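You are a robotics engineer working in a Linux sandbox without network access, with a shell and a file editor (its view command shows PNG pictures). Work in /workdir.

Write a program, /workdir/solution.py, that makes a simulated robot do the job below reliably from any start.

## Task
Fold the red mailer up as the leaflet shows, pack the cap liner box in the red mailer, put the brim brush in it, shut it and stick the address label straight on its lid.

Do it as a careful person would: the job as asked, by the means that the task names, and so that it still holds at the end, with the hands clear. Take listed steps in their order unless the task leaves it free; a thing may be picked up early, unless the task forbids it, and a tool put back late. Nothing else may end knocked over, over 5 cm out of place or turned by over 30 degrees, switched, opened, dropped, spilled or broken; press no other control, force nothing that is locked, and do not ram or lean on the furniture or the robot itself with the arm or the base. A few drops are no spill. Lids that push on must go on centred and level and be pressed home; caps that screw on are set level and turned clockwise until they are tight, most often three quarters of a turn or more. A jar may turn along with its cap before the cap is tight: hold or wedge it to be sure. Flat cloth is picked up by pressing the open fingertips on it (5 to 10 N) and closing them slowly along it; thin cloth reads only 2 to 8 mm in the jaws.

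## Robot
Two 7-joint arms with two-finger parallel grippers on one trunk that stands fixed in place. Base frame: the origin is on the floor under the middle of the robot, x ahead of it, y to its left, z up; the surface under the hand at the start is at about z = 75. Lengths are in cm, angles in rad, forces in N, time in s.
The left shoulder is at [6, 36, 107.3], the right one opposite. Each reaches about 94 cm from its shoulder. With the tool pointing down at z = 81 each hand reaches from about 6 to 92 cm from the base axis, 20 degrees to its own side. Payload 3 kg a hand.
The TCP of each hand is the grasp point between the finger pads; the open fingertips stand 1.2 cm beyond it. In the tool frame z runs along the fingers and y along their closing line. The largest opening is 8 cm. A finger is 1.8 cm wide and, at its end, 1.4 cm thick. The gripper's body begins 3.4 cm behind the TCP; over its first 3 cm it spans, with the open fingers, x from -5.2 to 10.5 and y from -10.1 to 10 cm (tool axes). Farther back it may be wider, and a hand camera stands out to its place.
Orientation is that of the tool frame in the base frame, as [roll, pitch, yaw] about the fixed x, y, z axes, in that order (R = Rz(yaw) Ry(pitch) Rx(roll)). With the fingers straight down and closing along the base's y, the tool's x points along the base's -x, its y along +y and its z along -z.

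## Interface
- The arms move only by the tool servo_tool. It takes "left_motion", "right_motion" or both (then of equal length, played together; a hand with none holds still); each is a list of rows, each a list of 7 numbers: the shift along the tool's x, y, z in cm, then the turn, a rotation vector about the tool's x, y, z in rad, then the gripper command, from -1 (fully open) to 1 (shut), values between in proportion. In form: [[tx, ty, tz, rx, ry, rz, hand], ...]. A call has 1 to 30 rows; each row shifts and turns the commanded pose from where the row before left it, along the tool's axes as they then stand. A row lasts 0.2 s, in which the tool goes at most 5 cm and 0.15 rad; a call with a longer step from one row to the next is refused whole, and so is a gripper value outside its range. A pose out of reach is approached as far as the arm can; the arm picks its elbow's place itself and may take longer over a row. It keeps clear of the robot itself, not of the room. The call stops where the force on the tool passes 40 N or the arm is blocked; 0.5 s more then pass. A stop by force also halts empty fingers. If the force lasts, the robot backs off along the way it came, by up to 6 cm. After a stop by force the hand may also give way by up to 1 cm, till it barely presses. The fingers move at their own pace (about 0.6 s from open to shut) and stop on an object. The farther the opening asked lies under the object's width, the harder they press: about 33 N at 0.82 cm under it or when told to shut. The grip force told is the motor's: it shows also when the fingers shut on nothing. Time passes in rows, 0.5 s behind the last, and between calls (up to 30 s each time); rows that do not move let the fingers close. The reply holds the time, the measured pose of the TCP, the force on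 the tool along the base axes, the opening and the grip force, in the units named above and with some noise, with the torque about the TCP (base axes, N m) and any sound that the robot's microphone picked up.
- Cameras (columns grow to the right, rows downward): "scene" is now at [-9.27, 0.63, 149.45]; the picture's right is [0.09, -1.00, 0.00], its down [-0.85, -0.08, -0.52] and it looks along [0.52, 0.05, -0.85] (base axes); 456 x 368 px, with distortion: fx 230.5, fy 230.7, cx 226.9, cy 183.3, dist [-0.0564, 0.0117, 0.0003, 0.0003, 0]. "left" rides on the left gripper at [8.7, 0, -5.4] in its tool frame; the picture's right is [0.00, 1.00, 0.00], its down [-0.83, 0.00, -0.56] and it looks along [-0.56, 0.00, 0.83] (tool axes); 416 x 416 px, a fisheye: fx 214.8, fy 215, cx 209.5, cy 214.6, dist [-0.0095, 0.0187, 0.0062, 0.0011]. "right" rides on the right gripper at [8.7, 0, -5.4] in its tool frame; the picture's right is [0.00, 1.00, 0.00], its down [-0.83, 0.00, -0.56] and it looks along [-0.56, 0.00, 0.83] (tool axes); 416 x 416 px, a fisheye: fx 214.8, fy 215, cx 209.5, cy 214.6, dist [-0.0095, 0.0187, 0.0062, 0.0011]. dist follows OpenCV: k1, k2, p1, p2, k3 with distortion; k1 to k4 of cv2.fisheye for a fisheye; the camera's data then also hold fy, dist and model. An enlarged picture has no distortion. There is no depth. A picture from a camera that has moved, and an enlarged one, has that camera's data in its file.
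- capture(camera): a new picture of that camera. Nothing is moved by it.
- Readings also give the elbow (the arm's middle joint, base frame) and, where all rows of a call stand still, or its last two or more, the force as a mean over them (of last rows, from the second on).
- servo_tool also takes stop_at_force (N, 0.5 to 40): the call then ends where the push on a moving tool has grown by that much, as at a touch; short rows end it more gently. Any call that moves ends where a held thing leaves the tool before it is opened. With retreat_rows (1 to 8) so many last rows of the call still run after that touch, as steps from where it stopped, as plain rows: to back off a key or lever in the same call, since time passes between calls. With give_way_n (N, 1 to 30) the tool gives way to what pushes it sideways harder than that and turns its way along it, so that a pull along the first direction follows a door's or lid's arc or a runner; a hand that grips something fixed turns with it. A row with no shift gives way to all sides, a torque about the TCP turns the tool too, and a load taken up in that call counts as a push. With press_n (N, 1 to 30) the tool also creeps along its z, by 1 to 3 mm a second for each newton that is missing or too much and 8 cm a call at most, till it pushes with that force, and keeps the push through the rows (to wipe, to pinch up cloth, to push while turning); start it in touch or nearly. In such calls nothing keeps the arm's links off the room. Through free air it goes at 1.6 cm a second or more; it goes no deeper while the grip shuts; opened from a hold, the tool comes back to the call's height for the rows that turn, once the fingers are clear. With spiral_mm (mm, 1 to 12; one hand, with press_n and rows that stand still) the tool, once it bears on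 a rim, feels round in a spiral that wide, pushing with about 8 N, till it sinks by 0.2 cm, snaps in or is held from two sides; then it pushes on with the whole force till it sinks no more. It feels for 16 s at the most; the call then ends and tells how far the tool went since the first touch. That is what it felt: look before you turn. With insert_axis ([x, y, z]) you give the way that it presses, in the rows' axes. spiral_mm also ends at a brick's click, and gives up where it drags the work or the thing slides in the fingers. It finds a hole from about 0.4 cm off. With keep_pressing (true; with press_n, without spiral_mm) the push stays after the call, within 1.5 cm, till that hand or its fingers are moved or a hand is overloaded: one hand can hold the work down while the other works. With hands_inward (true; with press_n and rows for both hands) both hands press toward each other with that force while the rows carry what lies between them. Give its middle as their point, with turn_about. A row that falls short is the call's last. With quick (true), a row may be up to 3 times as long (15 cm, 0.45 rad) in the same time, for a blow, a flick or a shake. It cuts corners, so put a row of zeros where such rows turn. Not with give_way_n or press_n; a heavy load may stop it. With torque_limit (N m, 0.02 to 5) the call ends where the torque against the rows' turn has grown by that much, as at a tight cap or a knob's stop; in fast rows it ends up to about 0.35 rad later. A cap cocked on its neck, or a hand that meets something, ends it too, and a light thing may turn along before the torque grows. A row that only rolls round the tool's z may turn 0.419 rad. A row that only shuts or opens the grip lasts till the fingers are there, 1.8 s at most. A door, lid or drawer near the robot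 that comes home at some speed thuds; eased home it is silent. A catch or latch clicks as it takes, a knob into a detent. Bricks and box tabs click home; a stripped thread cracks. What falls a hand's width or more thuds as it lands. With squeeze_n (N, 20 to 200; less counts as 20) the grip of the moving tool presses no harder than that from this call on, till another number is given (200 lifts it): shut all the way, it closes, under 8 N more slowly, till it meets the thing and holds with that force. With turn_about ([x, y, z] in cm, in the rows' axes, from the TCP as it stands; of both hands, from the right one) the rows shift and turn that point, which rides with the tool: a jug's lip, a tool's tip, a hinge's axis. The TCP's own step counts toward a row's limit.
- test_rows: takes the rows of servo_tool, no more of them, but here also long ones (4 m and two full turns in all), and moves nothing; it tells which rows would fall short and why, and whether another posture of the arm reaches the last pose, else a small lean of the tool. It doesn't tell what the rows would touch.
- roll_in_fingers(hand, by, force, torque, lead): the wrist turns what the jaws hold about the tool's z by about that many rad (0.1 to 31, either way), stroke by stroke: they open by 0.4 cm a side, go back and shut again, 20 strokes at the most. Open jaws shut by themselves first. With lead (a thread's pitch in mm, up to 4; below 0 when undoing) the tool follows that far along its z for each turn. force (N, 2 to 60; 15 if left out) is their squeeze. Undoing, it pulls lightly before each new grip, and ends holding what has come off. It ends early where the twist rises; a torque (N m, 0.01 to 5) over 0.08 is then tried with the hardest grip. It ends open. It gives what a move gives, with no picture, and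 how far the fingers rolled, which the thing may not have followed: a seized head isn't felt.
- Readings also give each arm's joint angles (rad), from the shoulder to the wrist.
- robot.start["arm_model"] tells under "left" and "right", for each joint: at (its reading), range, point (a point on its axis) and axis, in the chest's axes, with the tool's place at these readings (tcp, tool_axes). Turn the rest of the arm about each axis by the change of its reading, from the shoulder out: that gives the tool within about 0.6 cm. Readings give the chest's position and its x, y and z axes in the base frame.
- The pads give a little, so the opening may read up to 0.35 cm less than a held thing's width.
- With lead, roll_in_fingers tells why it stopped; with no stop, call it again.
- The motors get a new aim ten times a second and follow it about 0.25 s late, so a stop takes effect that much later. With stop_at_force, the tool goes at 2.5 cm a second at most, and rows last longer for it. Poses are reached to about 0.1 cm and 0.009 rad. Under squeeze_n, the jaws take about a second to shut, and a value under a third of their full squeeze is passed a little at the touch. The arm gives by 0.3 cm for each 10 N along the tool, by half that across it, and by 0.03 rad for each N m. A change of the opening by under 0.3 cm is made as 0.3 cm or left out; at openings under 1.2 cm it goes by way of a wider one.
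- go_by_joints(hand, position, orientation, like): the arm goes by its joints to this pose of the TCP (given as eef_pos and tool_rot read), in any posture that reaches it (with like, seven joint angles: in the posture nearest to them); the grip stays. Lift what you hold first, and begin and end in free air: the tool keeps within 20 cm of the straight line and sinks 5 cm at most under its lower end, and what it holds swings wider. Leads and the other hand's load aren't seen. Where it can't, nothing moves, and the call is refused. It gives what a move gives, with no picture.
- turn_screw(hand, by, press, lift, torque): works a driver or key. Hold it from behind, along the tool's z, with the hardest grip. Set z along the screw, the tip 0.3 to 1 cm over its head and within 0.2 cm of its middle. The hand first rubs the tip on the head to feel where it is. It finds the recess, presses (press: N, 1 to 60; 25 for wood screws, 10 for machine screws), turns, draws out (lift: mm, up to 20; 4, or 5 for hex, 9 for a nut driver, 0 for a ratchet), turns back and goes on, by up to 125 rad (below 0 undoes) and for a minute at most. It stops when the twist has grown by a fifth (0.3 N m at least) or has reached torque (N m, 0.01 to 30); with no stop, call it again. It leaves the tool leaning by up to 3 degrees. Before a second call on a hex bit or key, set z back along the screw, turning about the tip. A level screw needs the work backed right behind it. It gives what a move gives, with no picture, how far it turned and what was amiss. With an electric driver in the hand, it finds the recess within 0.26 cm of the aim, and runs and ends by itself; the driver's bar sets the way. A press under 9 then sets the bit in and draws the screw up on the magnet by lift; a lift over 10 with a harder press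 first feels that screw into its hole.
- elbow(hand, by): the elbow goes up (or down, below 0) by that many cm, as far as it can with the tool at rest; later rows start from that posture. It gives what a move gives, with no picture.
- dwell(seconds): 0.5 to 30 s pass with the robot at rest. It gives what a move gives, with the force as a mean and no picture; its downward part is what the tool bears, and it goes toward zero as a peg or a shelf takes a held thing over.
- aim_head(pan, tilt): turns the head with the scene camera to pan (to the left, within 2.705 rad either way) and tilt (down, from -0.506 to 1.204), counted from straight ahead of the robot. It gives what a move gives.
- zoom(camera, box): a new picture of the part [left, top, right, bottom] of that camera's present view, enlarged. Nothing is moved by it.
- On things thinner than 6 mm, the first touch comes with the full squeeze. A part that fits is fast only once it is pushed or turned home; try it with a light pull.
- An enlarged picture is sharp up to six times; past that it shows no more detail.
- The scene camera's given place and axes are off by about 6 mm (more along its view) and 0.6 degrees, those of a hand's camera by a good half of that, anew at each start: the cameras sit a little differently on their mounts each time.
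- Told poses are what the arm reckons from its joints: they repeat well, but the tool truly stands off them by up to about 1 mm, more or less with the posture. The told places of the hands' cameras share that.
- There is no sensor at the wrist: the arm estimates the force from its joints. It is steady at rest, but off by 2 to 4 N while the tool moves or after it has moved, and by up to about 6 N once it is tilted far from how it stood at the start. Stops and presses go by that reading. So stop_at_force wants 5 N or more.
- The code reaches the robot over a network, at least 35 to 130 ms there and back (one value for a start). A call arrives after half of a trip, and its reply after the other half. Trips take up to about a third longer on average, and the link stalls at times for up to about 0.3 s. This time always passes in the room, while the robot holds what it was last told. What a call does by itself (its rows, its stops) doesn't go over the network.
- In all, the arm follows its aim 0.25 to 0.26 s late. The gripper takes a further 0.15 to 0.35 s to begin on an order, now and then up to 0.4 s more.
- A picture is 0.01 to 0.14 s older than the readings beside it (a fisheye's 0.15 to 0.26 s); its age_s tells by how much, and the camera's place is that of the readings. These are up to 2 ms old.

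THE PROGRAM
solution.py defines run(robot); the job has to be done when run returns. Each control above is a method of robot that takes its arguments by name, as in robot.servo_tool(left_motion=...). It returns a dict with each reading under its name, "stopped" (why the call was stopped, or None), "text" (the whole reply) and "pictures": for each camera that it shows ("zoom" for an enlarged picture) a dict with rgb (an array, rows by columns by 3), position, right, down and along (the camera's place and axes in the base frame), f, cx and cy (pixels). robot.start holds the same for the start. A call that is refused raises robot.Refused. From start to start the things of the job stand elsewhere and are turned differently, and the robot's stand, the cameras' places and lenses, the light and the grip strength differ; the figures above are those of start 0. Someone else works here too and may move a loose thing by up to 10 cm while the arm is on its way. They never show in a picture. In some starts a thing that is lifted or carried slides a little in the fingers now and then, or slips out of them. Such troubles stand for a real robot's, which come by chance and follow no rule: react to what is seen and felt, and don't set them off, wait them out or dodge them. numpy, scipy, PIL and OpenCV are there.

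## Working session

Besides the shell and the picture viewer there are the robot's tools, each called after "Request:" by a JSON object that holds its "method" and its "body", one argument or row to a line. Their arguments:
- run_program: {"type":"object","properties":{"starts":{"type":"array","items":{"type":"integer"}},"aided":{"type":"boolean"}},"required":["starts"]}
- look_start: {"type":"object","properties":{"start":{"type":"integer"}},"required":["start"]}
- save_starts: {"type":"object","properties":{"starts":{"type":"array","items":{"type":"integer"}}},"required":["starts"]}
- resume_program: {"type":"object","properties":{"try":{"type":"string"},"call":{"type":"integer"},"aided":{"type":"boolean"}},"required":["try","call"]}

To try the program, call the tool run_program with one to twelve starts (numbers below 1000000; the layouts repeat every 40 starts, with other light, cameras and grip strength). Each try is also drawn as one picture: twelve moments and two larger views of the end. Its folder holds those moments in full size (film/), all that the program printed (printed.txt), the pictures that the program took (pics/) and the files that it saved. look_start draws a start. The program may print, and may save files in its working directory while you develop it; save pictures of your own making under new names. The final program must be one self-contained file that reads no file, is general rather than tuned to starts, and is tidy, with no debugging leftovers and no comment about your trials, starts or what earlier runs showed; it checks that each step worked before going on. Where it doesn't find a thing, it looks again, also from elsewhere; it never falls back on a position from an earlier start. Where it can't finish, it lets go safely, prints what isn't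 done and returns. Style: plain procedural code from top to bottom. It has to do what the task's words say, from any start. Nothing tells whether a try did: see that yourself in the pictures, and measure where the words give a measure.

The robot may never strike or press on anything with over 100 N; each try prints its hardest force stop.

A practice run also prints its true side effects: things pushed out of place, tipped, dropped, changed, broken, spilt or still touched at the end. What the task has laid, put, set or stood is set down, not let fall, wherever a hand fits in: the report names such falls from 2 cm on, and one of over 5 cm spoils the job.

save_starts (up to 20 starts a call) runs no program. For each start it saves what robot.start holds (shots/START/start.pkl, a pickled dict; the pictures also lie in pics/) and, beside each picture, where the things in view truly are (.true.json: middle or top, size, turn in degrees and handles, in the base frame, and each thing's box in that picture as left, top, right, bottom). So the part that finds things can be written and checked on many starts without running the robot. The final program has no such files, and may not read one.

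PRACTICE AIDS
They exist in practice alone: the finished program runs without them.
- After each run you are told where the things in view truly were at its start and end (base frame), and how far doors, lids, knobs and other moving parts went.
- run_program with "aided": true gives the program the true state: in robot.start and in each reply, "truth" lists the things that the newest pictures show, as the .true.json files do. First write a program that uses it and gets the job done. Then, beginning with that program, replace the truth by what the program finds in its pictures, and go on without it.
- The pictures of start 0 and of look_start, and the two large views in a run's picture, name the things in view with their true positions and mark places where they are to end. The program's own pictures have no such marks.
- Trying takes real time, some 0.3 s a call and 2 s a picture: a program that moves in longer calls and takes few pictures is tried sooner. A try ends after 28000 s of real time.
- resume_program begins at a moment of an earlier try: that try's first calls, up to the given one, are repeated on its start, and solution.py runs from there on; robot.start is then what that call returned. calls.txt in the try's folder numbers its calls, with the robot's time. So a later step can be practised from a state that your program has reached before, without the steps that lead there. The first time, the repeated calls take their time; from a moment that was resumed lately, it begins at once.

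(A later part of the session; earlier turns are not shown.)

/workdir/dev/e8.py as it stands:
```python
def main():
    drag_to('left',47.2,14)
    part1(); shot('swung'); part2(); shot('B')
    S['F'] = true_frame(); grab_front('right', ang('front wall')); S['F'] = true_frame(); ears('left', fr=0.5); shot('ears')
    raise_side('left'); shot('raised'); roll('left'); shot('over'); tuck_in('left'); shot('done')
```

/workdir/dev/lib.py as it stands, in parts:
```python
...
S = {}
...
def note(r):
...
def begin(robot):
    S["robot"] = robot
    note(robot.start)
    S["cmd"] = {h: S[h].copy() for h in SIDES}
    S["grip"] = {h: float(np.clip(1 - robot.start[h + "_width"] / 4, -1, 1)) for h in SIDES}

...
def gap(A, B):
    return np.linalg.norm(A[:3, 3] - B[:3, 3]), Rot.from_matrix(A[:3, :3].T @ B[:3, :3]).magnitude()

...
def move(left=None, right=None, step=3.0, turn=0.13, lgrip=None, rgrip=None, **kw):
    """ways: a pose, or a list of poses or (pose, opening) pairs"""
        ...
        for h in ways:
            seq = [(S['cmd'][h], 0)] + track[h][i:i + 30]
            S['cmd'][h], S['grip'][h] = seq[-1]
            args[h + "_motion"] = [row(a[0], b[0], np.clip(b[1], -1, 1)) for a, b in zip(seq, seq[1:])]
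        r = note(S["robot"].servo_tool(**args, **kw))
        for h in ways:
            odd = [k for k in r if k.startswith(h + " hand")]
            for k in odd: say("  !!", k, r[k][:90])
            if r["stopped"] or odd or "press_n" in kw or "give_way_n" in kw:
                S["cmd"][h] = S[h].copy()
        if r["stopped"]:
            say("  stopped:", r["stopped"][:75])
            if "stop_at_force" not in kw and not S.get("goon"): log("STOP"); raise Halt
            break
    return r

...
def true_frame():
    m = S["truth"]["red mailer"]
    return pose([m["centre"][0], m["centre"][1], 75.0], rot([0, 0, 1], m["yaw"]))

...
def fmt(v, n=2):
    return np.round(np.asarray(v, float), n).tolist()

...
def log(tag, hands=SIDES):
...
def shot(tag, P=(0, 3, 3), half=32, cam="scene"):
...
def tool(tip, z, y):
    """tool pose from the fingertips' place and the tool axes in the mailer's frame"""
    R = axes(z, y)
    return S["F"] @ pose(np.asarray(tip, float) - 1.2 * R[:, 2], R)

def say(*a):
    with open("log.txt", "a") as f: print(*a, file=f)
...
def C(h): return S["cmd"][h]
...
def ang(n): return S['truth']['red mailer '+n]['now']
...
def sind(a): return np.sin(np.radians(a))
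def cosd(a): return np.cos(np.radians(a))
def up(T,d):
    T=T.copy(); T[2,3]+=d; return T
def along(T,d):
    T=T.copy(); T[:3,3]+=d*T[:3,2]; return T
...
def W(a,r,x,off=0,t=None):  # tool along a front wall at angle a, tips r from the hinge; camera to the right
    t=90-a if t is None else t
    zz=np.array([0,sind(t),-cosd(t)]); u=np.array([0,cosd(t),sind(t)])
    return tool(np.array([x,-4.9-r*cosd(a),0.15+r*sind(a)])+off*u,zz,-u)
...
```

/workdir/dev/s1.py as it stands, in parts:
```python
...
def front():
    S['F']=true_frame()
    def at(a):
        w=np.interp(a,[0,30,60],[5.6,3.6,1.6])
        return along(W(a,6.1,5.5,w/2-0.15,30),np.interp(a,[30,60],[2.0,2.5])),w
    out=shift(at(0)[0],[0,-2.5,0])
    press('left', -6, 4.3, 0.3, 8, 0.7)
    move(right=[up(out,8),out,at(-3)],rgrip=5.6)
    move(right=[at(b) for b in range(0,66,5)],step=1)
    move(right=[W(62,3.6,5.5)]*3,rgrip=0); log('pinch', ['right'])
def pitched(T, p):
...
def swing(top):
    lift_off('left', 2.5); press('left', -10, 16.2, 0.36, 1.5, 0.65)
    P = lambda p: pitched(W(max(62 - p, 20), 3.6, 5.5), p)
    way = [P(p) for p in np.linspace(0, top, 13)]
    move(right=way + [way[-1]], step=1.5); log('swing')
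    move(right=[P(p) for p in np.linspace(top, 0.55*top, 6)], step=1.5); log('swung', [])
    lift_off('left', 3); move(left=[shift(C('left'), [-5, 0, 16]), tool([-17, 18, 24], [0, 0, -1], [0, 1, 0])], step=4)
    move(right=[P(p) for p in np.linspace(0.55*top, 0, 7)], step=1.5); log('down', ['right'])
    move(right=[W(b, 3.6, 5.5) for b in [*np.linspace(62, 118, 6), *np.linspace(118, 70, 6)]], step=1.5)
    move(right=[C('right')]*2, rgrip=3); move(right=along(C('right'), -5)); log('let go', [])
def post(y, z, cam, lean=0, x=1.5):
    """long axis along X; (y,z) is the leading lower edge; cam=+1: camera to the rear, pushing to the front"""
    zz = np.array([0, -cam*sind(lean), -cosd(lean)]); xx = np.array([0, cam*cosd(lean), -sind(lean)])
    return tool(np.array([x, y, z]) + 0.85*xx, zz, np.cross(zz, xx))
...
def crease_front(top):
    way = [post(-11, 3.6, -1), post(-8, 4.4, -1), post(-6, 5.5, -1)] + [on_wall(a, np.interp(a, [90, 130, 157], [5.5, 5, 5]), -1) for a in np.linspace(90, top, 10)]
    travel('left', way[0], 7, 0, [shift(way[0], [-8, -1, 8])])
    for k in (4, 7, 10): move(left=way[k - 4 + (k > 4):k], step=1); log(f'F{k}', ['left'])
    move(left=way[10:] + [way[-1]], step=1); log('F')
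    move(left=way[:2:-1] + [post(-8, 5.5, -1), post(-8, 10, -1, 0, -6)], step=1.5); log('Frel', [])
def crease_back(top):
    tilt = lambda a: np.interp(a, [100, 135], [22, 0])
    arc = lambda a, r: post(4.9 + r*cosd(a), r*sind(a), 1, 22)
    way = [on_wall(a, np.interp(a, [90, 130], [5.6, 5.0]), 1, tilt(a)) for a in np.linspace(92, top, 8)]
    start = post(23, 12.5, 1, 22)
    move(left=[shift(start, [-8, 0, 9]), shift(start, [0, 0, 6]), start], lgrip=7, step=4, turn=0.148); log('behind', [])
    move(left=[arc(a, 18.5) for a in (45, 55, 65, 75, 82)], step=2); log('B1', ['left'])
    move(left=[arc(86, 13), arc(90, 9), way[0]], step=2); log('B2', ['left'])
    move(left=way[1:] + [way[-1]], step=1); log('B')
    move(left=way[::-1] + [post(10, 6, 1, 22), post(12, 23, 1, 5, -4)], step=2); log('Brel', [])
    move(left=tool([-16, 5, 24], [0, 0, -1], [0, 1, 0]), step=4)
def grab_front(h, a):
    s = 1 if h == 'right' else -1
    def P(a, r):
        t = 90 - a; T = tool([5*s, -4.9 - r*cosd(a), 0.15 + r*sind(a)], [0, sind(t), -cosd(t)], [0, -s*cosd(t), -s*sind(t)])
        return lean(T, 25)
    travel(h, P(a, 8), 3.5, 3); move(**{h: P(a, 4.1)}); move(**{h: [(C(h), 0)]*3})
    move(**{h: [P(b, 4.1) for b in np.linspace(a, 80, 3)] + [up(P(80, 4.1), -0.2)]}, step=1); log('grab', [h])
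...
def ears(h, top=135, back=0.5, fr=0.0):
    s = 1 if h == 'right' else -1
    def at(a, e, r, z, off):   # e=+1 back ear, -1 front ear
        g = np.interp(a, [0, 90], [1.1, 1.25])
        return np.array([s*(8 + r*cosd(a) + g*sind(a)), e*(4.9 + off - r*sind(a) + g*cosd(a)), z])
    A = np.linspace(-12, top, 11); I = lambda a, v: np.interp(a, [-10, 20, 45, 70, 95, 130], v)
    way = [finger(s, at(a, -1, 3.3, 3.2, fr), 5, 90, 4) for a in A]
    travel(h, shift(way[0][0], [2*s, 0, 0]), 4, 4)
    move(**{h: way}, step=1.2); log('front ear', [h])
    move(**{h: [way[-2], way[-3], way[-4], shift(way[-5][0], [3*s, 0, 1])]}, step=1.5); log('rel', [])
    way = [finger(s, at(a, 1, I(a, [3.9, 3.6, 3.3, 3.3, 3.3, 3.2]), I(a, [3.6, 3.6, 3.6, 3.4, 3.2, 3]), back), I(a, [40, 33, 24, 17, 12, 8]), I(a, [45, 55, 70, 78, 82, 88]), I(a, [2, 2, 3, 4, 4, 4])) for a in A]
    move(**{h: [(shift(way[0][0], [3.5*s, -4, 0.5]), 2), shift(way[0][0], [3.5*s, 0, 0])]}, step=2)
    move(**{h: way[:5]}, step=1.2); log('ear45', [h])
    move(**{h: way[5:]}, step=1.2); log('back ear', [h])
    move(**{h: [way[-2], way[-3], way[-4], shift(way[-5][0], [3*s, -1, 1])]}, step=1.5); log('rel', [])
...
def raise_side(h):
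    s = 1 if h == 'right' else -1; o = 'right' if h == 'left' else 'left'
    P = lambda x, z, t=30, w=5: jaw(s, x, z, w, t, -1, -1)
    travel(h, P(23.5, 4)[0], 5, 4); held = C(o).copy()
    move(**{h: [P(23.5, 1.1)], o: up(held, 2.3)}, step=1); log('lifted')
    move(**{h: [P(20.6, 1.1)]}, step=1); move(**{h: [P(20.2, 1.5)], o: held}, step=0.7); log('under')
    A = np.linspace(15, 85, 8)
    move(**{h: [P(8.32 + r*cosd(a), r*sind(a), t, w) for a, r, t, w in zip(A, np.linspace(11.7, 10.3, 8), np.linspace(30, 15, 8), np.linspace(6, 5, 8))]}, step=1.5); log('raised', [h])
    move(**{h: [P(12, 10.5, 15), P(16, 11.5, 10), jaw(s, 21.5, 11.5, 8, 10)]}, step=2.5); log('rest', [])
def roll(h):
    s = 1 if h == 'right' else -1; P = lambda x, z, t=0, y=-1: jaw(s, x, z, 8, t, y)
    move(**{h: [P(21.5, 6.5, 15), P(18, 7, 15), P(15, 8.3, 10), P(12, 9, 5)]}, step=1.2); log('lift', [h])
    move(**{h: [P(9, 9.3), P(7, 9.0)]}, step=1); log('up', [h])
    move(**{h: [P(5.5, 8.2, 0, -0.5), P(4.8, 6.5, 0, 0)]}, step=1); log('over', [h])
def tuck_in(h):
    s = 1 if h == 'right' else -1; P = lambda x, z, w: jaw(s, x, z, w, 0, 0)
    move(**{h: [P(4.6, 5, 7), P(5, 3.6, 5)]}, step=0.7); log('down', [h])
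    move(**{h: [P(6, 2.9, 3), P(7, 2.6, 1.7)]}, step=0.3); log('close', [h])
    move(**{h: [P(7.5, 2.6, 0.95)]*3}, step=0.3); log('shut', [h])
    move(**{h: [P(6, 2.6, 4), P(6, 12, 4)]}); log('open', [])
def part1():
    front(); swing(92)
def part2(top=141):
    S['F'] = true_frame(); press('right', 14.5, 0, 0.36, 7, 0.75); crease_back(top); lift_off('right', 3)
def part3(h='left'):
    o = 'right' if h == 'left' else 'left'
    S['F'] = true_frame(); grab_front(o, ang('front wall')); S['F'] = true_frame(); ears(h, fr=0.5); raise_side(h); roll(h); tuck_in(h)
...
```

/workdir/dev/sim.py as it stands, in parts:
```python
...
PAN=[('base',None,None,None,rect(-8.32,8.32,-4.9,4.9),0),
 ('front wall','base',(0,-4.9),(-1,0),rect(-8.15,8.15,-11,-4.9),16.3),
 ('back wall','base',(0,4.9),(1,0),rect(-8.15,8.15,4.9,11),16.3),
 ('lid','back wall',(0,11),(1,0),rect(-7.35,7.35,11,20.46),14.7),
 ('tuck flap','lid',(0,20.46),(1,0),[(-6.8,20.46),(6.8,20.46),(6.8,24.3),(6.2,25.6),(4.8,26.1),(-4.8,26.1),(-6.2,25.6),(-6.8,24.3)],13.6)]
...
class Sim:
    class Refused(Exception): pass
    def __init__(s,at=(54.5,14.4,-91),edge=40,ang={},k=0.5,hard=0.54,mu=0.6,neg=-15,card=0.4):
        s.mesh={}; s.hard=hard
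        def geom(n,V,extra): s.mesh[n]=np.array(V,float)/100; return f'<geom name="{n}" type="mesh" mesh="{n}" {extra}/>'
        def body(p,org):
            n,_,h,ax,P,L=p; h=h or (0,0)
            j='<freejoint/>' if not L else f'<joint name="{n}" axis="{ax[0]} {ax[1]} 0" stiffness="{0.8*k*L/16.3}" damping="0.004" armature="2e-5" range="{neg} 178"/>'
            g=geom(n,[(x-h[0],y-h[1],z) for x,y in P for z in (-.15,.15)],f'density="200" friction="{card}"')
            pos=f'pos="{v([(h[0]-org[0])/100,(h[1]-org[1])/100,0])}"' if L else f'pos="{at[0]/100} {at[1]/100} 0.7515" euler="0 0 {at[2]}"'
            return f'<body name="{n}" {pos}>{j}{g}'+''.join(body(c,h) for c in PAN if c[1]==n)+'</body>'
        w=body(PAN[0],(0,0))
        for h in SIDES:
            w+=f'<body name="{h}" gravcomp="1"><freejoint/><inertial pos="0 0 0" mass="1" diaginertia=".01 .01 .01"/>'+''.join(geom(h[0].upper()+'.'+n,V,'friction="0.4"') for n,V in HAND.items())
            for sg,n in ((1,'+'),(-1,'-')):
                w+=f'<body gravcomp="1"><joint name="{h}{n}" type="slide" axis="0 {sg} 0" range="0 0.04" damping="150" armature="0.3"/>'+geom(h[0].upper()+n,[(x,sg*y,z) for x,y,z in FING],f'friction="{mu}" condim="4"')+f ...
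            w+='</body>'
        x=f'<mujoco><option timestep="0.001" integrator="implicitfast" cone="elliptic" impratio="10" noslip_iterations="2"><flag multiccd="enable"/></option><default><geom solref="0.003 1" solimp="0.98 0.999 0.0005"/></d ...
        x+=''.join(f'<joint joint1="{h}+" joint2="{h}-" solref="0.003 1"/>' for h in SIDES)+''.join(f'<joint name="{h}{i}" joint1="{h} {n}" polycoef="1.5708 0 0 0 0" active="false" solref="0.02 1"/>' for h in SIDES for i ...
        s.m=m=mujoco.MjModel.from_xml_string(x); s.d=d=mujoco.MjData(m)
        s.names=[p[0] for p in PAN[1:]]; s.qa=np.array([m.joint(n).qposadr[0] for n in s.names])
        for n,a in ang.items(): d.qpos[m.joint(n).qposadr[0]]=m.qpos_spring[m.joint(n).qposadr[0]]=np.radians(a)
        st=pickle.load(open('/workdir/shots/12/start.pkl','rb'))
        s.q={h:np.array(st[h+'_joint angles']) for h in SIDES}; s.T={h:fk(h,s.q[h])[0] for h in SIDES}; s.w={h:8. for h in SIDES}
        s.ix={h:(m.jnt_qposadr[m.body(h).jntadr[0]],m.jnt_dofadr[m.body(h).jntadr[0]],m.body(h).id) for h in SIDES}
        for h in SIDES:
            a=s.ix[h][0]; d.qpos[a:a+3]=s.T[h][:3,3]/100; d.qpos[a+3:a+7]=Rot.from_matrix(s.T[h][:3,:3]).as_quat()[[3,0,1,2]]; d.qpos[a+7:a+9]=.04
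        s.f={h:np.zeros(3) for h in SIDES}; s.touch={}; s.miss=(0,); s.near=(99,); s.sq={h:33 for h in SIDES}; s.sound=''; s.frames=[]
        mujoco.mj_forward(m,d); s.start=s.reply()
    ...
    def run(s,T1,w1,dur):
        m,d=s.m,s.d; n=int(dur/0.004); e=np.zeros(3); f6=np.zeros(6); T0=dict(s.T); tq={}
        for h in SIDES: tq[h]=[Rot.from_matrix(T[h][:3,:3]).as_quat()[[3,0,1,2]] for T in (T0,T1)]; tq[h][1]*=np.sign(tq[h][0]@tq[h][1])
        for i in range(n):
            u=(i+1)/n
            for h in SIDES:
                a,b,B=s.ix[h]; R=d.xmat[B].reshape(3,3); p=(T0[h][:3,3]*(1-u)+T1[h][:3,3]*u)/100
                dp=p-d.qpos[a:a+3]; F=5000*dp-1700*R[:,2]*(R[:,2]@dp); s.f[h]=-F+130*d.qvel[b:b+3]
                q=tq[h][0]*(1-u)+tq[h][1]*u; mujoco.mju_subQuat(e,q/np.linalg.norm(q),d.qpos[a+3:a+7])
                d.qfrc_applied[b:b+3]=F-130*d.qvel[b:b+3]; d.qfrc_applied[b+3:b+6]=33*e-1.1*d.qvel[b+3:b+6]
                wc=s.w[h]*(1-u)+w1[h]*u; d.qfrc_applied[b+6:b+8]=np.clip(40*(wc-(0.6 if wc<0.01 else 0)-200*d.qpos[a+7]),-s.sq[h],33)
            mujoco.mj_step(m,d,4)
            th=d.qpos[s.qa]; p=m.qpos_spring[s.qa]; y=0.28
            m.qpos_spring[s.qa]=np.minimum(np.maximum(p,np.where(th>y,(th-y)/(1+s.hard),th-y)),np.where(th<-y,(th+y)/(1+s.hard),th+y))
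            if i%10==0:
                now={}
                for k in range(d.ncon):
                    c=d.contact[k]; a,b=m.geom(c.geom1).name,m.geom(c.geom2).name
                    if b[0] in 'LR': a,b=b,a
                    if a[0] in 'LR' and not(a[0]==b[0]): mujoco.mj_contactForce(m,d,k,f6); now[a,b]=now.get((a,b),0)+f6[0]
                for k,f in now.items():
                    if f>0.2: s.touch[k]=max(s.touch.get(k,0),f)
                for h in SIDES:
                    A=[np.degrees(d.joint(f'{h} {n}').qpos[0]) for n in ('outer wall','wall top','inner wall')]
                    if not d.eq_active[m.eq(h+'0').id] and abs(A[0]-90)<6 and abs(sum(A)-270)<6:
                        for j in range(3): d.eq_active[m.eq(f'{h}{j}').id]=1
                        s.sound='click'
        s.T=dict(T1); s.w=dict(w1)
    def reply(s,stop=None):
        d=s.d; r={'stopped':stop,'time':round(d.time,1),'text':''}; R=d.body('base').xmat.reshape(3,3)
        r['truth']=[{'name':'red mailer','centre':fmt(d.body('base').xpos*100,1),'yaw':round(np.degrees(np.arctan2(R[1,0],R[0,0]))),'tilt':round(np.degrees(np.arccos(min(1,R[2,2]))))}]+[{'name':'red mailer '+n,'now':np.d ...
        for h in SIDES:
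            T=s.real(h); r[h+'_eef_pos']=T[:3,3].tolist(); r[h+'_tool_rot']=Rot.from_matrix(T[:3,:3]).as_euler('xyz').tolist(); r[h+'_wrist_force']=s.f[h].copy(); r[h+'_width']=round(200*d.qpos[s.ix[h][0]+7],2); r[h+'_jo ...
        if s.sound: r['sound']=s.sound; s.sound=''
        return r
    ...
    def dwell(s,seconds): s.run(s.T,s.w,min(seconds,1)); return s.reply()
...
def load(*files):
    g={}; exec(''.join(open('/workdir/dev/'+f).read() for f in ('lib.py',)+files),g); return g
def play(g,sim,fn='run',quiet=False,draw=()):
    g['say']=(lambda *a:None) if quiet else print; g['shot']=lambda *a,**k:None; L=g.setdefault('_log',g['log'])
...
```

Request:
{"method": "run_program", "body": {
  "starts": [12],
  "aided": true
}}

```text
start 12: the program ran to its end; ended at 51 s after 25 calls; force stops 1, the hardest at 40 N; side effects: parcel front is still touched; picture: runs/030_start12/film.png
truly, at the start (base frame, cm): red mailer middle [54.5, 14.4, 75.1], turned -91.0 degrees; cap liner box middle [55.7, -20.3, 76.6], turned -74.0 degrees; red mailer inside top [54.9, 14.4, 75.3], turned -91.0 degrees; brim brush middle [48.5, -22.3, 76.7], turned -74.0 degrees; address label middle [66.3, -17.4, 83.3], turned -74.0 degrees; label feeder middle [70.2, -16.3, 79.5], turned -74.0 degrees; parcel board middle [61.0, -18.8, 75.4], turned -74.0 degrees; red mailer left front ear middle [46.9, 24.7, 75.1], turned to -0.0 degrees (shut 90.0, open 0.0); red mailer front wall middle [46.6, 14.6, 75.1], turned to 0.0 degrees (shut 90.0, open 0.0); cap brush middle [70.9, -42.8, 76.6], turned -62.0 degrees; red mailer left outer wall middle [54.8, 25.8, 75.1], turned to -0.0 degrees (shut 90.0, open 0.0); red mailer left wall top middle [54.8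, 29.2, 75.1], turned to -0.0 degrees (shut 90.0, open 0.0); red mailer left inner wall middle [54.9, 32.5, 75.1], turned to -0.0 degrees (shut 90.0, open 0.0); red mailer left back ear middle [62.5, 24.4, 75.1], turned to 0.0 degrees (shut 90.0, open 0.0); red mailer right front ear middle [46.5, 4.4, 75.1], turned to -0.0 degrees (shut 90.0, open 0.0); red mailer back wall middle [62.5, 14.2, 75.1], turned to -0.0 degrees (shut 90.0, open 0.0)
truly, at the end (base frame, cm): red mailer middle [48.1, 13.7, 75.2], turned -90.0 degrees; cap liner box middle [55.7, -20.3, 76.6], turned -74.0 degrees; red mailer inside top [48.5, 13.7, 75.3], turned -90.0 degrees; brim brush middle [48.5, -22.3, 76.7], turned -74.0 degrees; address label middle [66.3, -17.4, 83.3], turned -74.0 degrees; red mailer right front ear middle [41.7, 3.6, 77.7], turned to 0.0 degrees (shut 90.0, open 0.0); red mailer front wall middle [41.7, 13.7, 77.8], turned to 59.4 degrees (shut 90.0, open 0.0); red mailer right outer wall middle [48.1, 2.3, 75.2], turned to 0.2 degrees (shut 90.0, open 0.0); red mailer right wall top middle [48.1, -1.1, 75.2], turned to -0.0 degrees (shut 90.0, open 0.0); red mailer right inner wall middle [48.1, -4.3, 75.2], turned to -0.0 degrees (shut 90.0, open 0.0); red mailer left front ear middle [41.8, 23.9, 77.7], turned to 1.2 degrees (shut 90.0, open 0.0); red mailer right back ear middle [55.4, 3.6, 76.7], turned to 0.1 degrees (shut 90.0, open 0.0); red mailer back wall middle [55.6, 13.7, 76.8], turned to 33.5 degrees (shut 90.0, open 0.0); red mailer left outer wall middle [48.1, 25.1, 75.2], turned to 0.6 degrees (shut 90.0, open 0.0); red mailer left lid wing middle [62.0, 23.2, 81.1], turned to -0.0 degrees (shut 90.0, open 0.0); red mailer left back ear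 middle [55.4, 23.9, 76.8], turned to 1.4 degrees (shut 90.0, open 0.0)
truly, parts that move: red mailer left front ear turns from 90 (shut) to 0 (open) degrees: -0 at the start, -0 to 1.2 on the way, 1.2 at the end; red mailer front wall turns from 90 (shut) to 0 (open) degrees: 0 at the start, 0 to 59.5 on the way, 59.4 at the end; red mailer left outer wall turns from 90 (shut) to 0 (open) degrees: -0 at the start, -0 to 0.8 on the way, 0.6 at the end; red mailer left wall top turns from 90 (shut) to 0 (open) degrees: -0 at the start, -0 to -0 on the way, -0 at the end; red mailer left inner wall turns from 90 (shut) to 0 (open) degrees: -0 at the start, -0 to -0 on the way, -0 at the end; red mailer left back ear turns from 90 (shut) to 0 (open) degrees: 0 at the start, 0 to 1.4 on the way, 1.4 at the end; red mailer right front ear turns from 90 (shut) to 0 (open) degrees: -0 at the start, -0 to -0 on the way, 0 at the end; red mailer back wall turns from 90 (shut) to 0 (open) degrees: -0 at the start, -0 to 80.6 on the way, 33.5 at the end
```

```bash
/workdir/last
```

```text
/workdir/runs/030_start12
[drag] t=7.8 L tip[0.03, 2.35, 0.31] f[-1.0, 5.3, 14.4] w7.89 @[50.0, 14.0, 75.1] -91.0 t0 
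[drag] t=13.5 L tip[0.08, 2.37, 0.32] f[-1.2, 3.9, 15.5] w7.91 @[48.3, 13.9, 75.1] -90.0 t0 
[drag] t=18.6 L tip[0.13, 2.42, 0.31] f[0.6, 6.0, 13.6] w7.96 @[47.7, 13.9, 75.1] -90.0 t0 
[hold] t=23.1 L tip[-5.96, 4.39, 0.53] f[-0.2, -3.9, 18.8] w7.96 @[47.6, 13.9, 75.2] -90.0 t0 
[pinch] t=32.5 R tip[5.43, -6.68, 3.81] f[3.3, -4.4, 5.4] w0.3 @[48.0, 13.9, 75.1] -89.0 t0 F=58 Lw=1 LFe=1 LBe=1 Lo=1
[hold] t=37.2 L tip[-9.96, 16.2, 0.59] f[-0.5, -5.9, 16.9] w1.45 @[48.2, 13.9, 75.1] -90.0 t0 F=58 LFe=1 LBe=1 Lo=1
[swing] t=42.0 L tip[-10.06, 16.49, 0.6] f[-0.2, 1.9, 15.5] w1.47 R tip[5.48, 6.5, 13.74] f[3.0, -1.9, 4.7] w0.3 @[52.8, 13.7, 80.0] -89.0 t81 F=35 B=81 LBe=1 Lo=1
[swung] t=44.8 @[49.9, 13.8, 78.6] -89.0 t43 F=28 B=42 lid=1 LBe=1 Lo=1
  stopped: stopped in row 8 (right hand): the force on the tool passed its limit at 40
[STOP] t=50.7 L tip[-16.97, 18.05, 23.99] f[0.5, 1.0, 0.9] w1.5 R tip[5.51, -6.52, 3.93] f[1.3, -0.5, -1.2] w0.28 @[48.1, 13.7, 75.2] -90.0 t0 F=60 B=34 LFe=1 LBe=1 Lo=1
04:52:08
```

```bash
cd /workdir/dev; python3 - <<'E'
s=open('lib.py').read()
s=s.replace('''            if r["stopped"] or odd or "press_n" in kw or "give_way_n" in kw:
''','''            e, a = gap(S[h], S["cmd"][h]); f = np.linalg.norm(r[h + "_wrist_force"])
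            drift = e > 0.14 + 0.033 * f or a > 0.02 + 0.004 * f
            if drift and not r["stopped"]: say(f"  drift {h} {fmt(S[h][:3,3]-S['cmd'][h][:3,3])} {a:.3f} f{f:.0f} t={r['time']}")
            if r["stopped"] or odd or drift or "press_n" in kw or "give_way_n" in kw:
''')
open('lib.py','w').write(s)
s=open('s1.py').read()
s=s.replace("    move(right=[up(out,8),out,at(-3)],rgrip=5.6)\n","    move(right=[up(out,8),out],rgrip=5.6); move(right=[out,at(-3)])\n")
s=s.replace("    move(right=[W(62,3.6,5.5)]*3,rgrip=0)","    move(right=[(W(62,3.6,5.5),1.6)]); move(right=[W(62,3.6,5.5)]*2,rgrip=0)")
s=s.replace("swing(92)","swing(104)")
s=s.replace("start = post(23, 12.5, 1, 22)","start = post(24, 8.5, 1, 12)").replace("arc = lambda a, r: post(4.9 + r*cosd(a), r*sind(a), 1, 22)","arc = lambda a, r: post(4.9 + r*cosd(a), r*sind(a), 1, np.interp(a, [30, 55], [12, 22]))").replace("for a in (45, 55, 65, 75, 82)","for a in (28, 36, 45, 55, 65, 75, 82)")
s=s.replace("move(**{h: way[5:]}, step=1.2); log('back ear', [h])","move(**{h: way[5:]}, step=1.2); log('back ear', [h]); note(S['robot'].dwell(seconds=5)); log('dwelt', [h])")
s=s.replace("move(right=[W(b, 3.6, 5.5) for b in [*np.linspace(62, 118, 6), *np.linspace(118, 70, 6)]], step=1.5)","move(right=[W(b, 3.6, 5.5) for b in np.linspace(62, 125, 6)], step=1.5); log('Ftop', ['right']); move(right=[W(b, 3.6, 5.5) for b in np.linspace(125, 72, 6)], step=1.5)")
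open('s1.py','w').write(s)
E
sed -i "s/    drag_to('left',47.2,14)/    S['F']=true_frame()/" e8.py; ./mk s1.py e8.py; sed -n 8,14p ../runs/030_start12/calls.txt
```

```text
8 14.9 s servo_tool
9 16.0 s servo_tool
10 17.6 s servo_tool
11 18.6 s servo_tool
12 20.0 s servo_tool
13 21.6 s servo_tool
14 23.1 s servo_tool
```

Request:
{"method": "resume_program", "body": {
  "try": "030_start12",
  "call": 12,
  "aided": true
}}

```text
start 12: the program ran to its end; ended at 75 s after 26 calls; force stops 1, the hardest at 40 N; side effects: parcel flap is still touched; parcel right roll is still touched; parcel right inner is still touched; picture: runs/031_start12/film.png
truly, at the start (base frame, cm): red mailer middle [54.5, 14.4, 75.1], turned -91.0 degrees; cap liner box middle [55.7, -20.3, 76.6], turned -74.0 degrees; red mailer inside top [54.9, 14.4, 75.3], turned -91.0 degrees; brim brush middle [48.5, -22.3, 76.7], turned -74.0 degrees; address label middle [66.3, -17.4, 83.3], turned -74.0 degrees; label feeder middle [70.2, -16.3, 79.5], turned -74.0 degrees; parcel board middle [61.0, -18.8, 75.4], turned -74.0 degrees; red mailer left front ear middle [46.9, 24.7, 75.1], turned to -0.0 degrees (shut 90.0, open 0.0); red mailer front wall middle [46.6, 14.6, 75.1], turned to 0.0 degrees (shut 90.0, open 0.0); cap brush middle [70.9, -42.8, 76.6], turned -62.0 degrees; red mailer left outer wall middle [54.8, 25.8, 75.1], turned to -0.0 degrees (shut 90.0, open 0.0); red mailer left wall top middle [54.8, 29.2, 75.1], turned to -0.0 degrees (shut 90.0, open 0.0); red mailer left inner wall middle [54.9, 32.5, 75.1], turned to -0.0 degrees (shut 90.0, open 0.0); red mailer left back ear middle [62.5, 24.4, 75.1], turned to 0.0 degrees (shut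 90.0, open 0.0); red mailer right front ear middle [46.5, 4.4, 75.1], turned to -0.0 degrees (shut 90.0, open 0.0); red mailer back wall middle [62.5, 14.2, 75.1], turned to -0.0 degrees (shut 90.0, open 0.0)
truly, at the end (base frame, cm): red mailer middle [46.1, 13.6, 75.2], turned -88.0 degrees; cap liner box middle [55.7, -20.3, 76.6], turned -74.0 degrees; red mailer inside top [46.5, 13.6, 75.4], turned -88.0 degrees; brim brush middle [48.5, -22.3, 76.7], turned -74.0 degrees; address label middle [66.3, -17.4, 83.3], turned -74.0 degrees; red mailer right wall top middle [46.5, -1.1, 75.2], turned to 0.0 degrees (shut 90.0, open 0.0); red mailer tuck flap middle [54.0, 13.7, 93.3], turned to 0.3 degrees (shut 90.0, open 0.0); red mailer right inner wall middle [46.6, -4.4, 75.2], turned to 0.6 degrees (shut 90.0, open 0.0); red mailer right outer wall middle [46.4, 2.2, 75.2], turned to 0.5 degrees (shut 90.0, open 0.0); red mailer lid middle [53.0, 13.7, 85.9], turned to 4.9 degrees (shut 90.0, open 0.0); red mailer right back ear middle [51.9, 3.6, 78.0], turned to 0.1 degrees (shut 90.0, open 0.0); red mailer right front ear middle [40.2, 3.3, 77.7], turned to 0.0 degrees (shut 90.0, open 0.0); red mailer right lid wing middle [53.2, 4.3, 85.8], turned to 0.1 degrees (shut 90.0, open 0.0); red mailer left lid wing middle [52.7, 23.1, 86.0], turned to 0.2 degrees (shut 90.0, open 0.0); red mailer back wall middle [51.7, 13.8, 78.2], turned to 77.4 degrees (shut 90.0, open 0.0); red mailer front wall middle [39.9, 13.4, 77.9], turned to 63.4 degrees (shut 90.0, open 0.0)
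truly, parts that move: red mailer left front ear turns from 90 (shut) to 0 (open) degrees: -0 at the start, -1.3 to 1.4 on the way, -1.3 at the end; red mailer front wall turns from 90 (shut) to 0 (open) degrees: 0 at the start, 0 to 125.8 on the way, 63.4 at the end; red mailer left outer wall turns from 90 (shut) to 0 (open) degrees: -0 at the start, -3.1 to 0.8 on the way, 0.3 at the end; red mailer left wall top turns from 90 (shut) to 0 (open) degrees: -0 at the start, -0 to -0 on the way, -0 at the end; red mailer left inner wall turns from 90 (shut) to 0 (open) degrees: -0 at the start, -0 to -0 on the way, -0 at the end; red mailer left back ear turns from 90 (shut) to 0 (open) degrees: 0 at the start, 0 to 1.4 on the way, 1.4 at the end; red mailer right front ear turns from 90 (shut) to 0 (open) degrees: -0 at the start, -0 to -0 on the way, 0 at the end; red mailer back wall turns from 90 (shut) to 0 (open) degrees: -0 at the start, -0 to 94.7 on the way, 77.4 at the end
```

```bash
/workdir/last
```

```text
/workdir/runs/031_start12
[hold] t=23.1 L tip[-5.99, 4.37, 0.53] f[-1.0, -5.9, 18.9] w8.0 @[47.6, 13.9, 75.2] -90.0 t0 
  drift right [0.07, 0.07, 0.21] 0.015 f1 t=34.4
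[pinch] t=34.4 R tip[5.43, -6.5, 3.55] f[0.5, 1.0, -0.7] w0.3 @[47.9, 13.9, 75.1] -89.0 t0 F=59 Lw=1 LFe=1 LBe=1 Lo=1
[hold] t=39.1 L tip[-9.93, 16.24, 0.59] f[0.6, -6.5, 16.9] w1.5 @[47.8, 13.8, 75.1] -90.0 t0 F=60 LFe=1 LBe=1
[swing] t=44.2 L tip[-10.02, 16.52, 0.58] f[-1.5, 2.1, 13.5] w1.47 R tip[5.46, 9.24, 12.96] f[-0.1, -1.5, 10.1] w0.35 @[53.7, 13.7, 80.0] -89.0 t95 F=34 B=95 LBe=1 Lo=-3
[swung] t=46.9 @[50.0, 13.7, 79.0] -89.0 t51 F=28 B=50 lid=1 LBe=1
  drift left [0.03, -0.17, 0.02] 0.005 f1 t=48.3
[down] t=53.8 R tip[5.44, -6.72, 3.51] f[1.5, -0.8, 8.7] w0.3 @[47.7, 13.7, 75.1] -90.0 t0 F=60 B=40 LFe=-1
[Ftop] t=56.6 R tip[5.54, -2.77, 3.32] f[3.0, 2.5, 9.5] w0.3 @[47.4, 13.7, 75.1] -90.0 t0 F=126 B=23 LFe=-1
  drift right [-0.13, 0.1, 0.29] 0.011 f2 t=61.2
  drift right [0.02, -0.11, -0.46] 0.013 f3 t=62.1
[let go] t=62.1 @[47.5, 13.8, 75.1] -91.0 t0 F=64 B=31 LFe=-1
   shot swung: @[47.5, 13.8, 75.1] -91.0 t0 F=64 B=31 LFe=-1
  drift right [0.04, -0.04, 0.78] 0.008 f18 t=66.1
[hold] t=66.1 R tip[14.54, 0.04, 0.58] f[4.6, -2.9, 16.7] w6.99 @[47.5, 13.8, 75.2] -91.0 t0 F=64 B=31
[behind] t=69.9 @[47.5, 13.8, 75.2] -91.0 t0 F=64 B=31
  drift left [-0.07, 0.15, -0.02] 0.005 f0 t=73.3
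[B1] t=73.3 L tip[1.35, 8.19, 17.98] f[0.1, 0.3, 0.3] w7.02 @[47.5, 13.8, 75.2] -90.0 t0 F=64 B=80 lid=5
  stopped: stopped in row 3 (left hand): the force on the tool passed its limit at 40 
[STOP] t=74.5 L tip[1.58, 7.38, 15.22] f[0.2, 1.1, 0.8] w7.02 R tip[14.51, 0.03, 0.62] f[1.2, -0.5, 0.4] w6.99 @[46.1, 13.6, 75.2] -88.0 t1 F=63 B=77 lid=5 Ri=1
04:56:23
```

```bash
cd /workdir/runs; for d in 01[6-9]* 02*; do [ -f $d/log.txt ] && { echo -n "$d: "; grep -oE "^\[[^]]*\] t=[0-9.]+| (F|B)=[-0-9]+" $d/log.txt | tr '\n' ' ' | sed 's/\[[^]]*\] t=[0-9.]* \[/[/g; s/\[[^]]*\] t=[0-9.]* \[/[/g; s/  / /g' | cut -c1-520; echo; }; done
```

```text
016_start12: [arc] t=7.3 [arc] t=10.5 F=1 

017_start12: [arc] t=7.8 F=17 [rel] t=8.6 F=1 [y-10.25] t=9.8 F=1 [arc] t=11.3 F=19 [rel] t=12.3 F=3 

018_start12: [arc] t=7.5 F=1 [arc] t=8.5 F=1 [arc] t=9.5 F=1 [rel] t=11.3 F=1 

019_start12: [arc] t=10.6 [rel] t=12.4 

020_start12: [under] t=13.4 [to50] t=22.0 [to90] t=32.3 [to130] t=42.0 [dwell] t=49.1 

021_start12: [under] t=13.6 [to10] t=16.4 F=6 [to20] t=17.6 F=14 [to40] t=19.1 F=34 [to60] t=20.7 F=50 [rel] t=22.1 F=24 [pinch] t=25.6 F=22 [to75] t=27.1 F=22 [back] t=28.5 F=22 [open] t=30.1 F=22 [to90] t=33.8 F=22 [back] t=35.1 F=22 [open] t=36.8 F=22 [to105] t=40.7 F=22 [back] t=42.1 F=22 [open] t=43.6 F=22 [to115] t=47.3 F=22 [back] t=48.7 F=22 [open] t=50.5 F=22 [to125] t=53.9 F=22 [back] t=55.2 F=22 [open] t=57.0 F=22 [dwell] t=65.6 F=22 

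022_start12: [under] t=17.4 [to30] t=21.4 F=9 B=7 [rel] t=23.8 F=1 [to60] t=27.4 F=43 B=6 [rel] t=30.4 F=20 [to90] t=34.6 F=51 B=15 [rel] t=38.2 F=26 [to90] t=41.7 F=51 B=15 [dw] t=52.3 F=50 B=15 [rel] t=55.9 F=27 B=3 [to120] t=60.7 F=49 B=25 [rel] t=64.7 F=39 B=8 [to145] t=69.6 F=60 B=19 [rel] t=74.0 F=46 B=8 [to165] t=79.3 F=70 B=10 [rel] t=84.1 F=52 B=7 [dwell] t=92.7 F=52 B=7 

023_start12: [to65] t=21.1 F=59 [pinch] t=22.3 F=59 [free] t=25.7 F=58 [to90] t=27.7 F=86 [back] t=29.7 F=57 [open] t=31.5 F=42 [to110] t=35.6 F=40 [back] t=36.8 F=32 B=-1 [open] t=38.2 F=32 B=-1 [to130] t=43.3 F=30 B=-1 [back] t=45.7 F=32 B=-0 [open] t=47.1 F=32 B=-0 [dwell] t=55.6 F=32 B=-0 

024_start12: [to130] t=29.1 F=134 [dw] t=32.7 F=134 [back110] t=34.2 F=116 [back95] t=35.6 F=101 [back80] t=37.0 F=84 [open] t=39.3 F=76 [out] t=40.5 F=76 [dwell] t=61.0 F=76 

025_start12: [crease145] t=31.7 F=61 [rel] t=36.0 F=61 [pinch] t=39.4 F=61 [crease165] t=45.4 F=48 [rel] t=49.9 F=51 [pinch] t=53.5 F=51 [back75] t=56.2 F=75 [open] t=61.3 F=48 [pinch] t=63.8 F=47 [back60] t=66.6 F=60 [open] t=71.2 F=48 [pinch] t=74.0 F=48 [back45] t=76.9 F=46 [open] t=81.4 F=48 

026_start12: [STOP] t=7.6 

027_start12: [STOP] t=5.5 

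028_start12: [2] t=7.8 [0] t=16.7 [slow] t=22.5 [2] t=32.6 [slow] t=36.4 

029_start12: [hold] t=23.1 [pinch] t=32.5 F=58 [hold] t=37.1 F=58 [swing] t=40.5 F=32 B=57 [swung] t=41.2 F=32 B=57 [down] t=48.3 F=56 B=24 [carried] t=58.1 F=46 B=23 [hold] t=62.0 F=46 B=23 [F4] t=69.2 F=90 B=23 [F7] t=70.3 F=112 B=23 [F10] t=71.5 F=136 B=23 [STOP] t=73.4 F=144 B=23 
```

```bash
cd /workdir/dev; python3 - <<'E'
s=open('sim.py').read()
s=s.replace('''y=0.28
            m.qpos_spring[s.qa]=np.minimum(np.maximum(p,np.where(th>y,(th-y)/(1+s.hard),th-y)),np.where(th<-y,(th+y)/(1+s.hard),th+y))
''','''y=0.27
            s.top=np.maximum(s.top,th); p=np.minimum(np.maximum(p,np.minimum(th-y,s.hard*np.maximum(th,0))),th+y); m.qpos_spring[s.qa]=p
            m.jnt_stiffness[s.ji]=s.My*(1+0.15*s.top)/np.maximum(y,s.top*(1-s.hard))
''')
s=s.replace("        st=pickle.load(","        s.ji=np.array([m.joint(n).id for n in s.names]); s.My=np.array([k*p[5]/16.3 for p in PAN[1:]]); s.top=np.array([np.radians(ang.get(n,0))/hard for n in s.names])\n        st=pickle.load(")
s=s.replace("k=0.5,hard=0.54","k=0.18,hard=0.53")
open('sim.py','w').write(s)
s=open('s1.py').read()
s=s.replace("np.linspace(62, 125, 6)","np.linspace(62, 108, 6)").replace("np.linspace(125, 72, 6)","np.linspace(108, 60, 6)")
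s=s.replace("for a in (28, 36, 45, 55, 65, 75, 82)","for a in (28, 36, 45, 55, 65, 75, 85, 93, 100)").replace("[arc(86, 13), arc(90, 9), way[0]]","[arc(101, 13), arc(101, 9), way[0]]").replace("np.linspace(92, top, 8)","np.linspace(102, top, 8)")
s=s.replace("step=1); log('B')\n","step=1); log('B'); note(S['robot'].dwell(seconds=10)); log('dwelt', ['left'])\n")
s=s.replace("crease_back(top); lift_off","crease_front(top - 3); crease_back(top); lift_off")
s=s.replace("    for k in (4, 7, 10): move(left=way[k - 4 + (k > 4):k], step=1); log(f'F{k}', ['left'])\n    move(left=way[10:] + [way[-1]], step=1); log('F')","    move(left=way + [way[-1]], step=1); log('F')")
s=s.replace("move(left=way[:2:-1] + [post(-8, 5.5, -1), post(-8, 10, -1, 0, -6)], step=1.5); log('Frel', [])","move(left=way[:2:-1] + [post(-8, 5.5, -1), post(-8, 14, -1, 0, -6)], step=1.5); log('Frel', [])\n    move(left=[tool([-14, 5, 20], [0, 0, -1], [0, 1, 0])], step=4)")
open('s1.py','w').write(s)
E
cat > t1.py <<'E'
from sim import *
g=load('s1.py'); globals().update(g)
try: play(g,Sim(at=(47.5,14,-90),ang={'front wall':53,'back wall':46}),lambda:(move(left=tool([-17, 18, 24], [0, 0, -1], [0, 1, 0])),part2(),part3()),draw=('under','raised','lift','over','down','close'))
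except Halt: pass
E
time ./ts | cut -c1-200; grep -n " 5[0-9]\.[0-9] s" ../runs/031_start12/calls.txt
```

```text
[hold] R tip[14.52, -0.0, 0.58] f[-3.3, 0.0, 27.2] @[47.5, 14.0, 75.2] -90 t0 F=53 B=43 lid=-1 Ri=1
[F] L tip[1.5, -2.19, 3.71] f[-0.2, -3.0, 8.0] w7.0 R tip[14.58, 0.03, 0.58] f[-0.3, 1.6, 26.4] @[47.6, 13.9, 75.2] -90 t0 F=136 B=43 lid=-1 LFe=-2 RFe=-2 Rt=-1 Ri=1
      L+:F=3 L-:F=5  near-2.6(1, 5)
[Frel] @[47.5, 13.9, 75.2] -90 t0 F=72 B=43 lid=-1 Ri=1
      L+:F=3 L-:F=5  near1.0(1, 5)
[behind] @[47.5, 13.9, 75.2] -90 t0 F=72 B=43 lid=-1 Ri=1
[B1] L tip[1.5, 2.5, 17.92] f[-0.1, 1.1, 0.4] @[47.5, 13.9, 75.2] -90 t0 F=72 B=90 lid=14 tuck=4 Rt=-1 Ri=1
      L+:tuck=1 L-:tuck=1 
[B2] L tip[1.5, 4.8, 5.27] f[-0.2, 3.6, 2.9] @[47.5, 13.9, 75.2] -90 t0 F=72 B=101 Rt=-1 Ri=1
      L+:B=10 L+:lid=4 L+:tuck=1 L-:B=10 L-:lid=4 L-:tuck=1 
[B] L tip[1.48, 2.05, 3.64] f[-1.3, 4.7, 12.5] w6.99 R tip[14.59, -0.01, 0.58] f[-0.3, -0.7, 27.3] @[47.4, 14.0, 75.2] -90 t0 F=72 B=138 lid=1 LBe=-3 RBe=-3 Rt=-1 Ri=1
      L+:B=8 L-:B=6  near-1.2(5, 5)
[dwelt] L tip[1.47, 2.05, 3.64] f[-1.6, 4.6, 12.6] @[47.4, 14.0, 75.2] -90 t0 F=72 B=138 lid=1 LBe=-3 RBe=-3 Rt=-1 Ri=1
      L+:B=8 L-:B=5 
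[Brel] @[47.4, 14.0, 75.2] -90 t0 F=72 B=71 Ri=1
      L+:B=8 L-:B=5 L.body:tuck=1 L.wrist:tuck=0  near-1.2(5, 5)
[grab] R tip[5.01, -5.64, 4.19] f[-0.9, -1.3, 7.1] @[47.4, 14.0, 75.2] -90 t0 F=80 B=71
[front ear] L tip[-9.29, -2.16, 3.22] f[-2.2, 1.0, 0.9] @[47.4, 13.9, 75.2] -90 t0 F=80 B=71 LFe=138
      L-:LFe=7    
[rel] @[47.3, 13.9, 75.2] -90 t0 F=80 B=71 LFe=73
      L-:LFe=4   
[ear45] L tip[-13.27, 4.53, 3.64] f[-2.4, -0.5, 1.7] @[47.4, 13.8, 75.2] -90 t0 F=80 B=75 LFe=73 LBe=59
      L-:LBe=19    
[back ear] L tip[-9.35, 2.33, 3.04] f[-1.4, -0.6, 1.2] @[47.4, 13.9, 75.2] -90 t0 F=80 B=70 LFe=73 LBe=125
      L-:LBe=3  
[dwelt] L tip[-9.34, 2.33, 3.04] f[-1.2, -0.8, 1.3] @[47.5, 13.9, 75.2] -90 t0 F=80 B=68 LFe=73 LBe=124
      L-:LBe=2  
[rel] @[47.4, 13.9, 75.2] -90 t0 F=80 B=71 LFe=73 LBe=68
      L-:LBe=2  
[lifted] L tip[-21.33, -1.0, 2.35] f[0.0, -0.0, -0.0] w5.0 R tip[5.0, -5.61, 6.28] f[-0.0, 0.1, -0.3] @[47.3, 13.9, 76.2] -90 t12 F=68 B=70 lid=-1 LFe=73 LBe=68
[under] L tip[-18.3, -0.97, 2.84] f[-11.0, 1.4, 1.7] w5.11 R tip[5.27, -5.66, 4.2] f[11.0, -1.6, 5.9] @[47.3, 13.7, 75.2] -90 t0 F=80 B=71 LFe=73 LBe=68 Lt=7 Li=8
      L+:Li=11 L+p:Li=7  
[raised] L tip[-6.84, -1.0, 10.95] f[-1.4, -0.0, 1.2] @[47.4, 13.9, 75.2] -90 t0 F=80 B=70 LFe=77 LBe=69 Lo=47 Lt=51 Li=25
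      L+:Li=3 L+p:Li=8  
[rest] @[47.4, 13.9, 75.2] -90 t0 F=80 B=71 LFe=73 LBe=68 Lo=24 Lt=27 Li=9
      L+:Li=2  
[lift] L tip[-16.02, -1.0, 8.69] f[-1.7, -0.2, 1.1] @[47.4, 13.9, 75.2] -90 t0 F=80 B=70 LFe=77 LBe=69 Lo=47 Lt=47 Li=22
      L-:Li=2  
[up] L tip[-11.02, -1.0, 9.05] f[-1.2, -0.0, 1.8] @[47.4, 13.9, 75.2] -90 t0 F=80 B=67 LFe=87 LBe=84 Lo=77 Lt=48 Li=22
      L-:Li=2  
[over] L tip[-8.81, -0.02, 6.58] f[-0.8, -1.1, 2.6] @[47.4, 13.9, 75.2] -90 t0 F=80 B=68 LFe=87 LBe=84 Lo=78 Lt=75 Li=27
      L-:Li=3  
[down] L tip[-7.47, -0.01, 3.71] f[1.1, -0.4, 3.7] @[47.4, 13.9, 75.2] -90 t0 F=80 B=68 LFe=89 LBe=89 Lo=88 Lt=66 Li=73
      L-:Li=9  
[close] L tip[-7.66, -0.05, 2.76] f[9.0, -2.1, 5.0] @[47.4, 14.1, 75.2] -90 t0 F=80 B=68 LFe=89 LBe=90 Lo=89 Lt=54 Li=112
      L+:Lo=4 L+p:Lo=2 L-:Li=9 L-p:Li=5  
[shut] L tip[-7.76, -0.03, 2.71] f[10.5, -1.6, 3.7] @[47.4, 14.1, 75.2] -90 t0 F=80 B=67 LFe=89 LBe=90 Lo=90 Lt=53 Li=116
      L+:Lo=5 L+p:Lo=24 L-:Li=15 L-p:Li=15  
[open] @[47.4, 13.9, 75.2] -90 t0 F=80 B=71 LFe=77 LBe=69 Lo=46 Lt=40 Li=62
      L+:Lt=2 L+p:Lo=19 L-:Li=14 L-p:Li=14   
26:26 50.6 s servo_tool
27:27 53.8 s servo_tool
28:28 56.6 s servo_tool
29:29 59.4 s servo_tool
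real	0m24.327s
user	0m24.264s
sys	0m0.123s
```

```bash
cd /workdir/dev; sed -i 's/o: up(held, 2.3)/o: up(held, 3.0)/' s1.py; cat > e8.py <<'E'
def main():
    S['F']=true_frame()
    move(right=[W(b, 3.6, 5.5) for b in np.linspace(62, 108, 6)], step=1.5); log('Ftop', ['right']); move(right=[W(b, 3.6, 5.5) for b in np.linspace(108, 60, 6)], step=1.5)
    move(right=[C('right')]*2, rgrip=3); move(right=along(C('right'), -5)); log('let go', [])
    part2(); shot('B')
    S['F'] = true_frame(); grab_front('right', ang('front wall')); S['F'] = true_frame(); ears('left', fr=0.5); shot('ears')
    raise_side('left'); shot('raised'); roll('left'); shot('over'); tuck_in('left'); shot('done')
E
sed -i 's/S\["grip"\] = {h: float(np.clip(1 - robot.start\[h + "_width"\] \/ 4, -1, 1)) for h in SIDES}/S["grip"] = {h: float(np.clip(1 - robot.start[h + "_width"] \/ 4, -1, 1)) if robot.start[h + "_gripper_force"] < 10 else 1.0 for h in SIDES}/' lib.py; ./mk s1.py e8.py; sed -i "s/r\[h+'_wrist_force'\]/r[h + '_wrist_force']/; s/r\[h+'_width'\]=round/r[h+'_gripper_force']=0; r[h+'_width']=round/" sim.py
```

```text
(no output)
```

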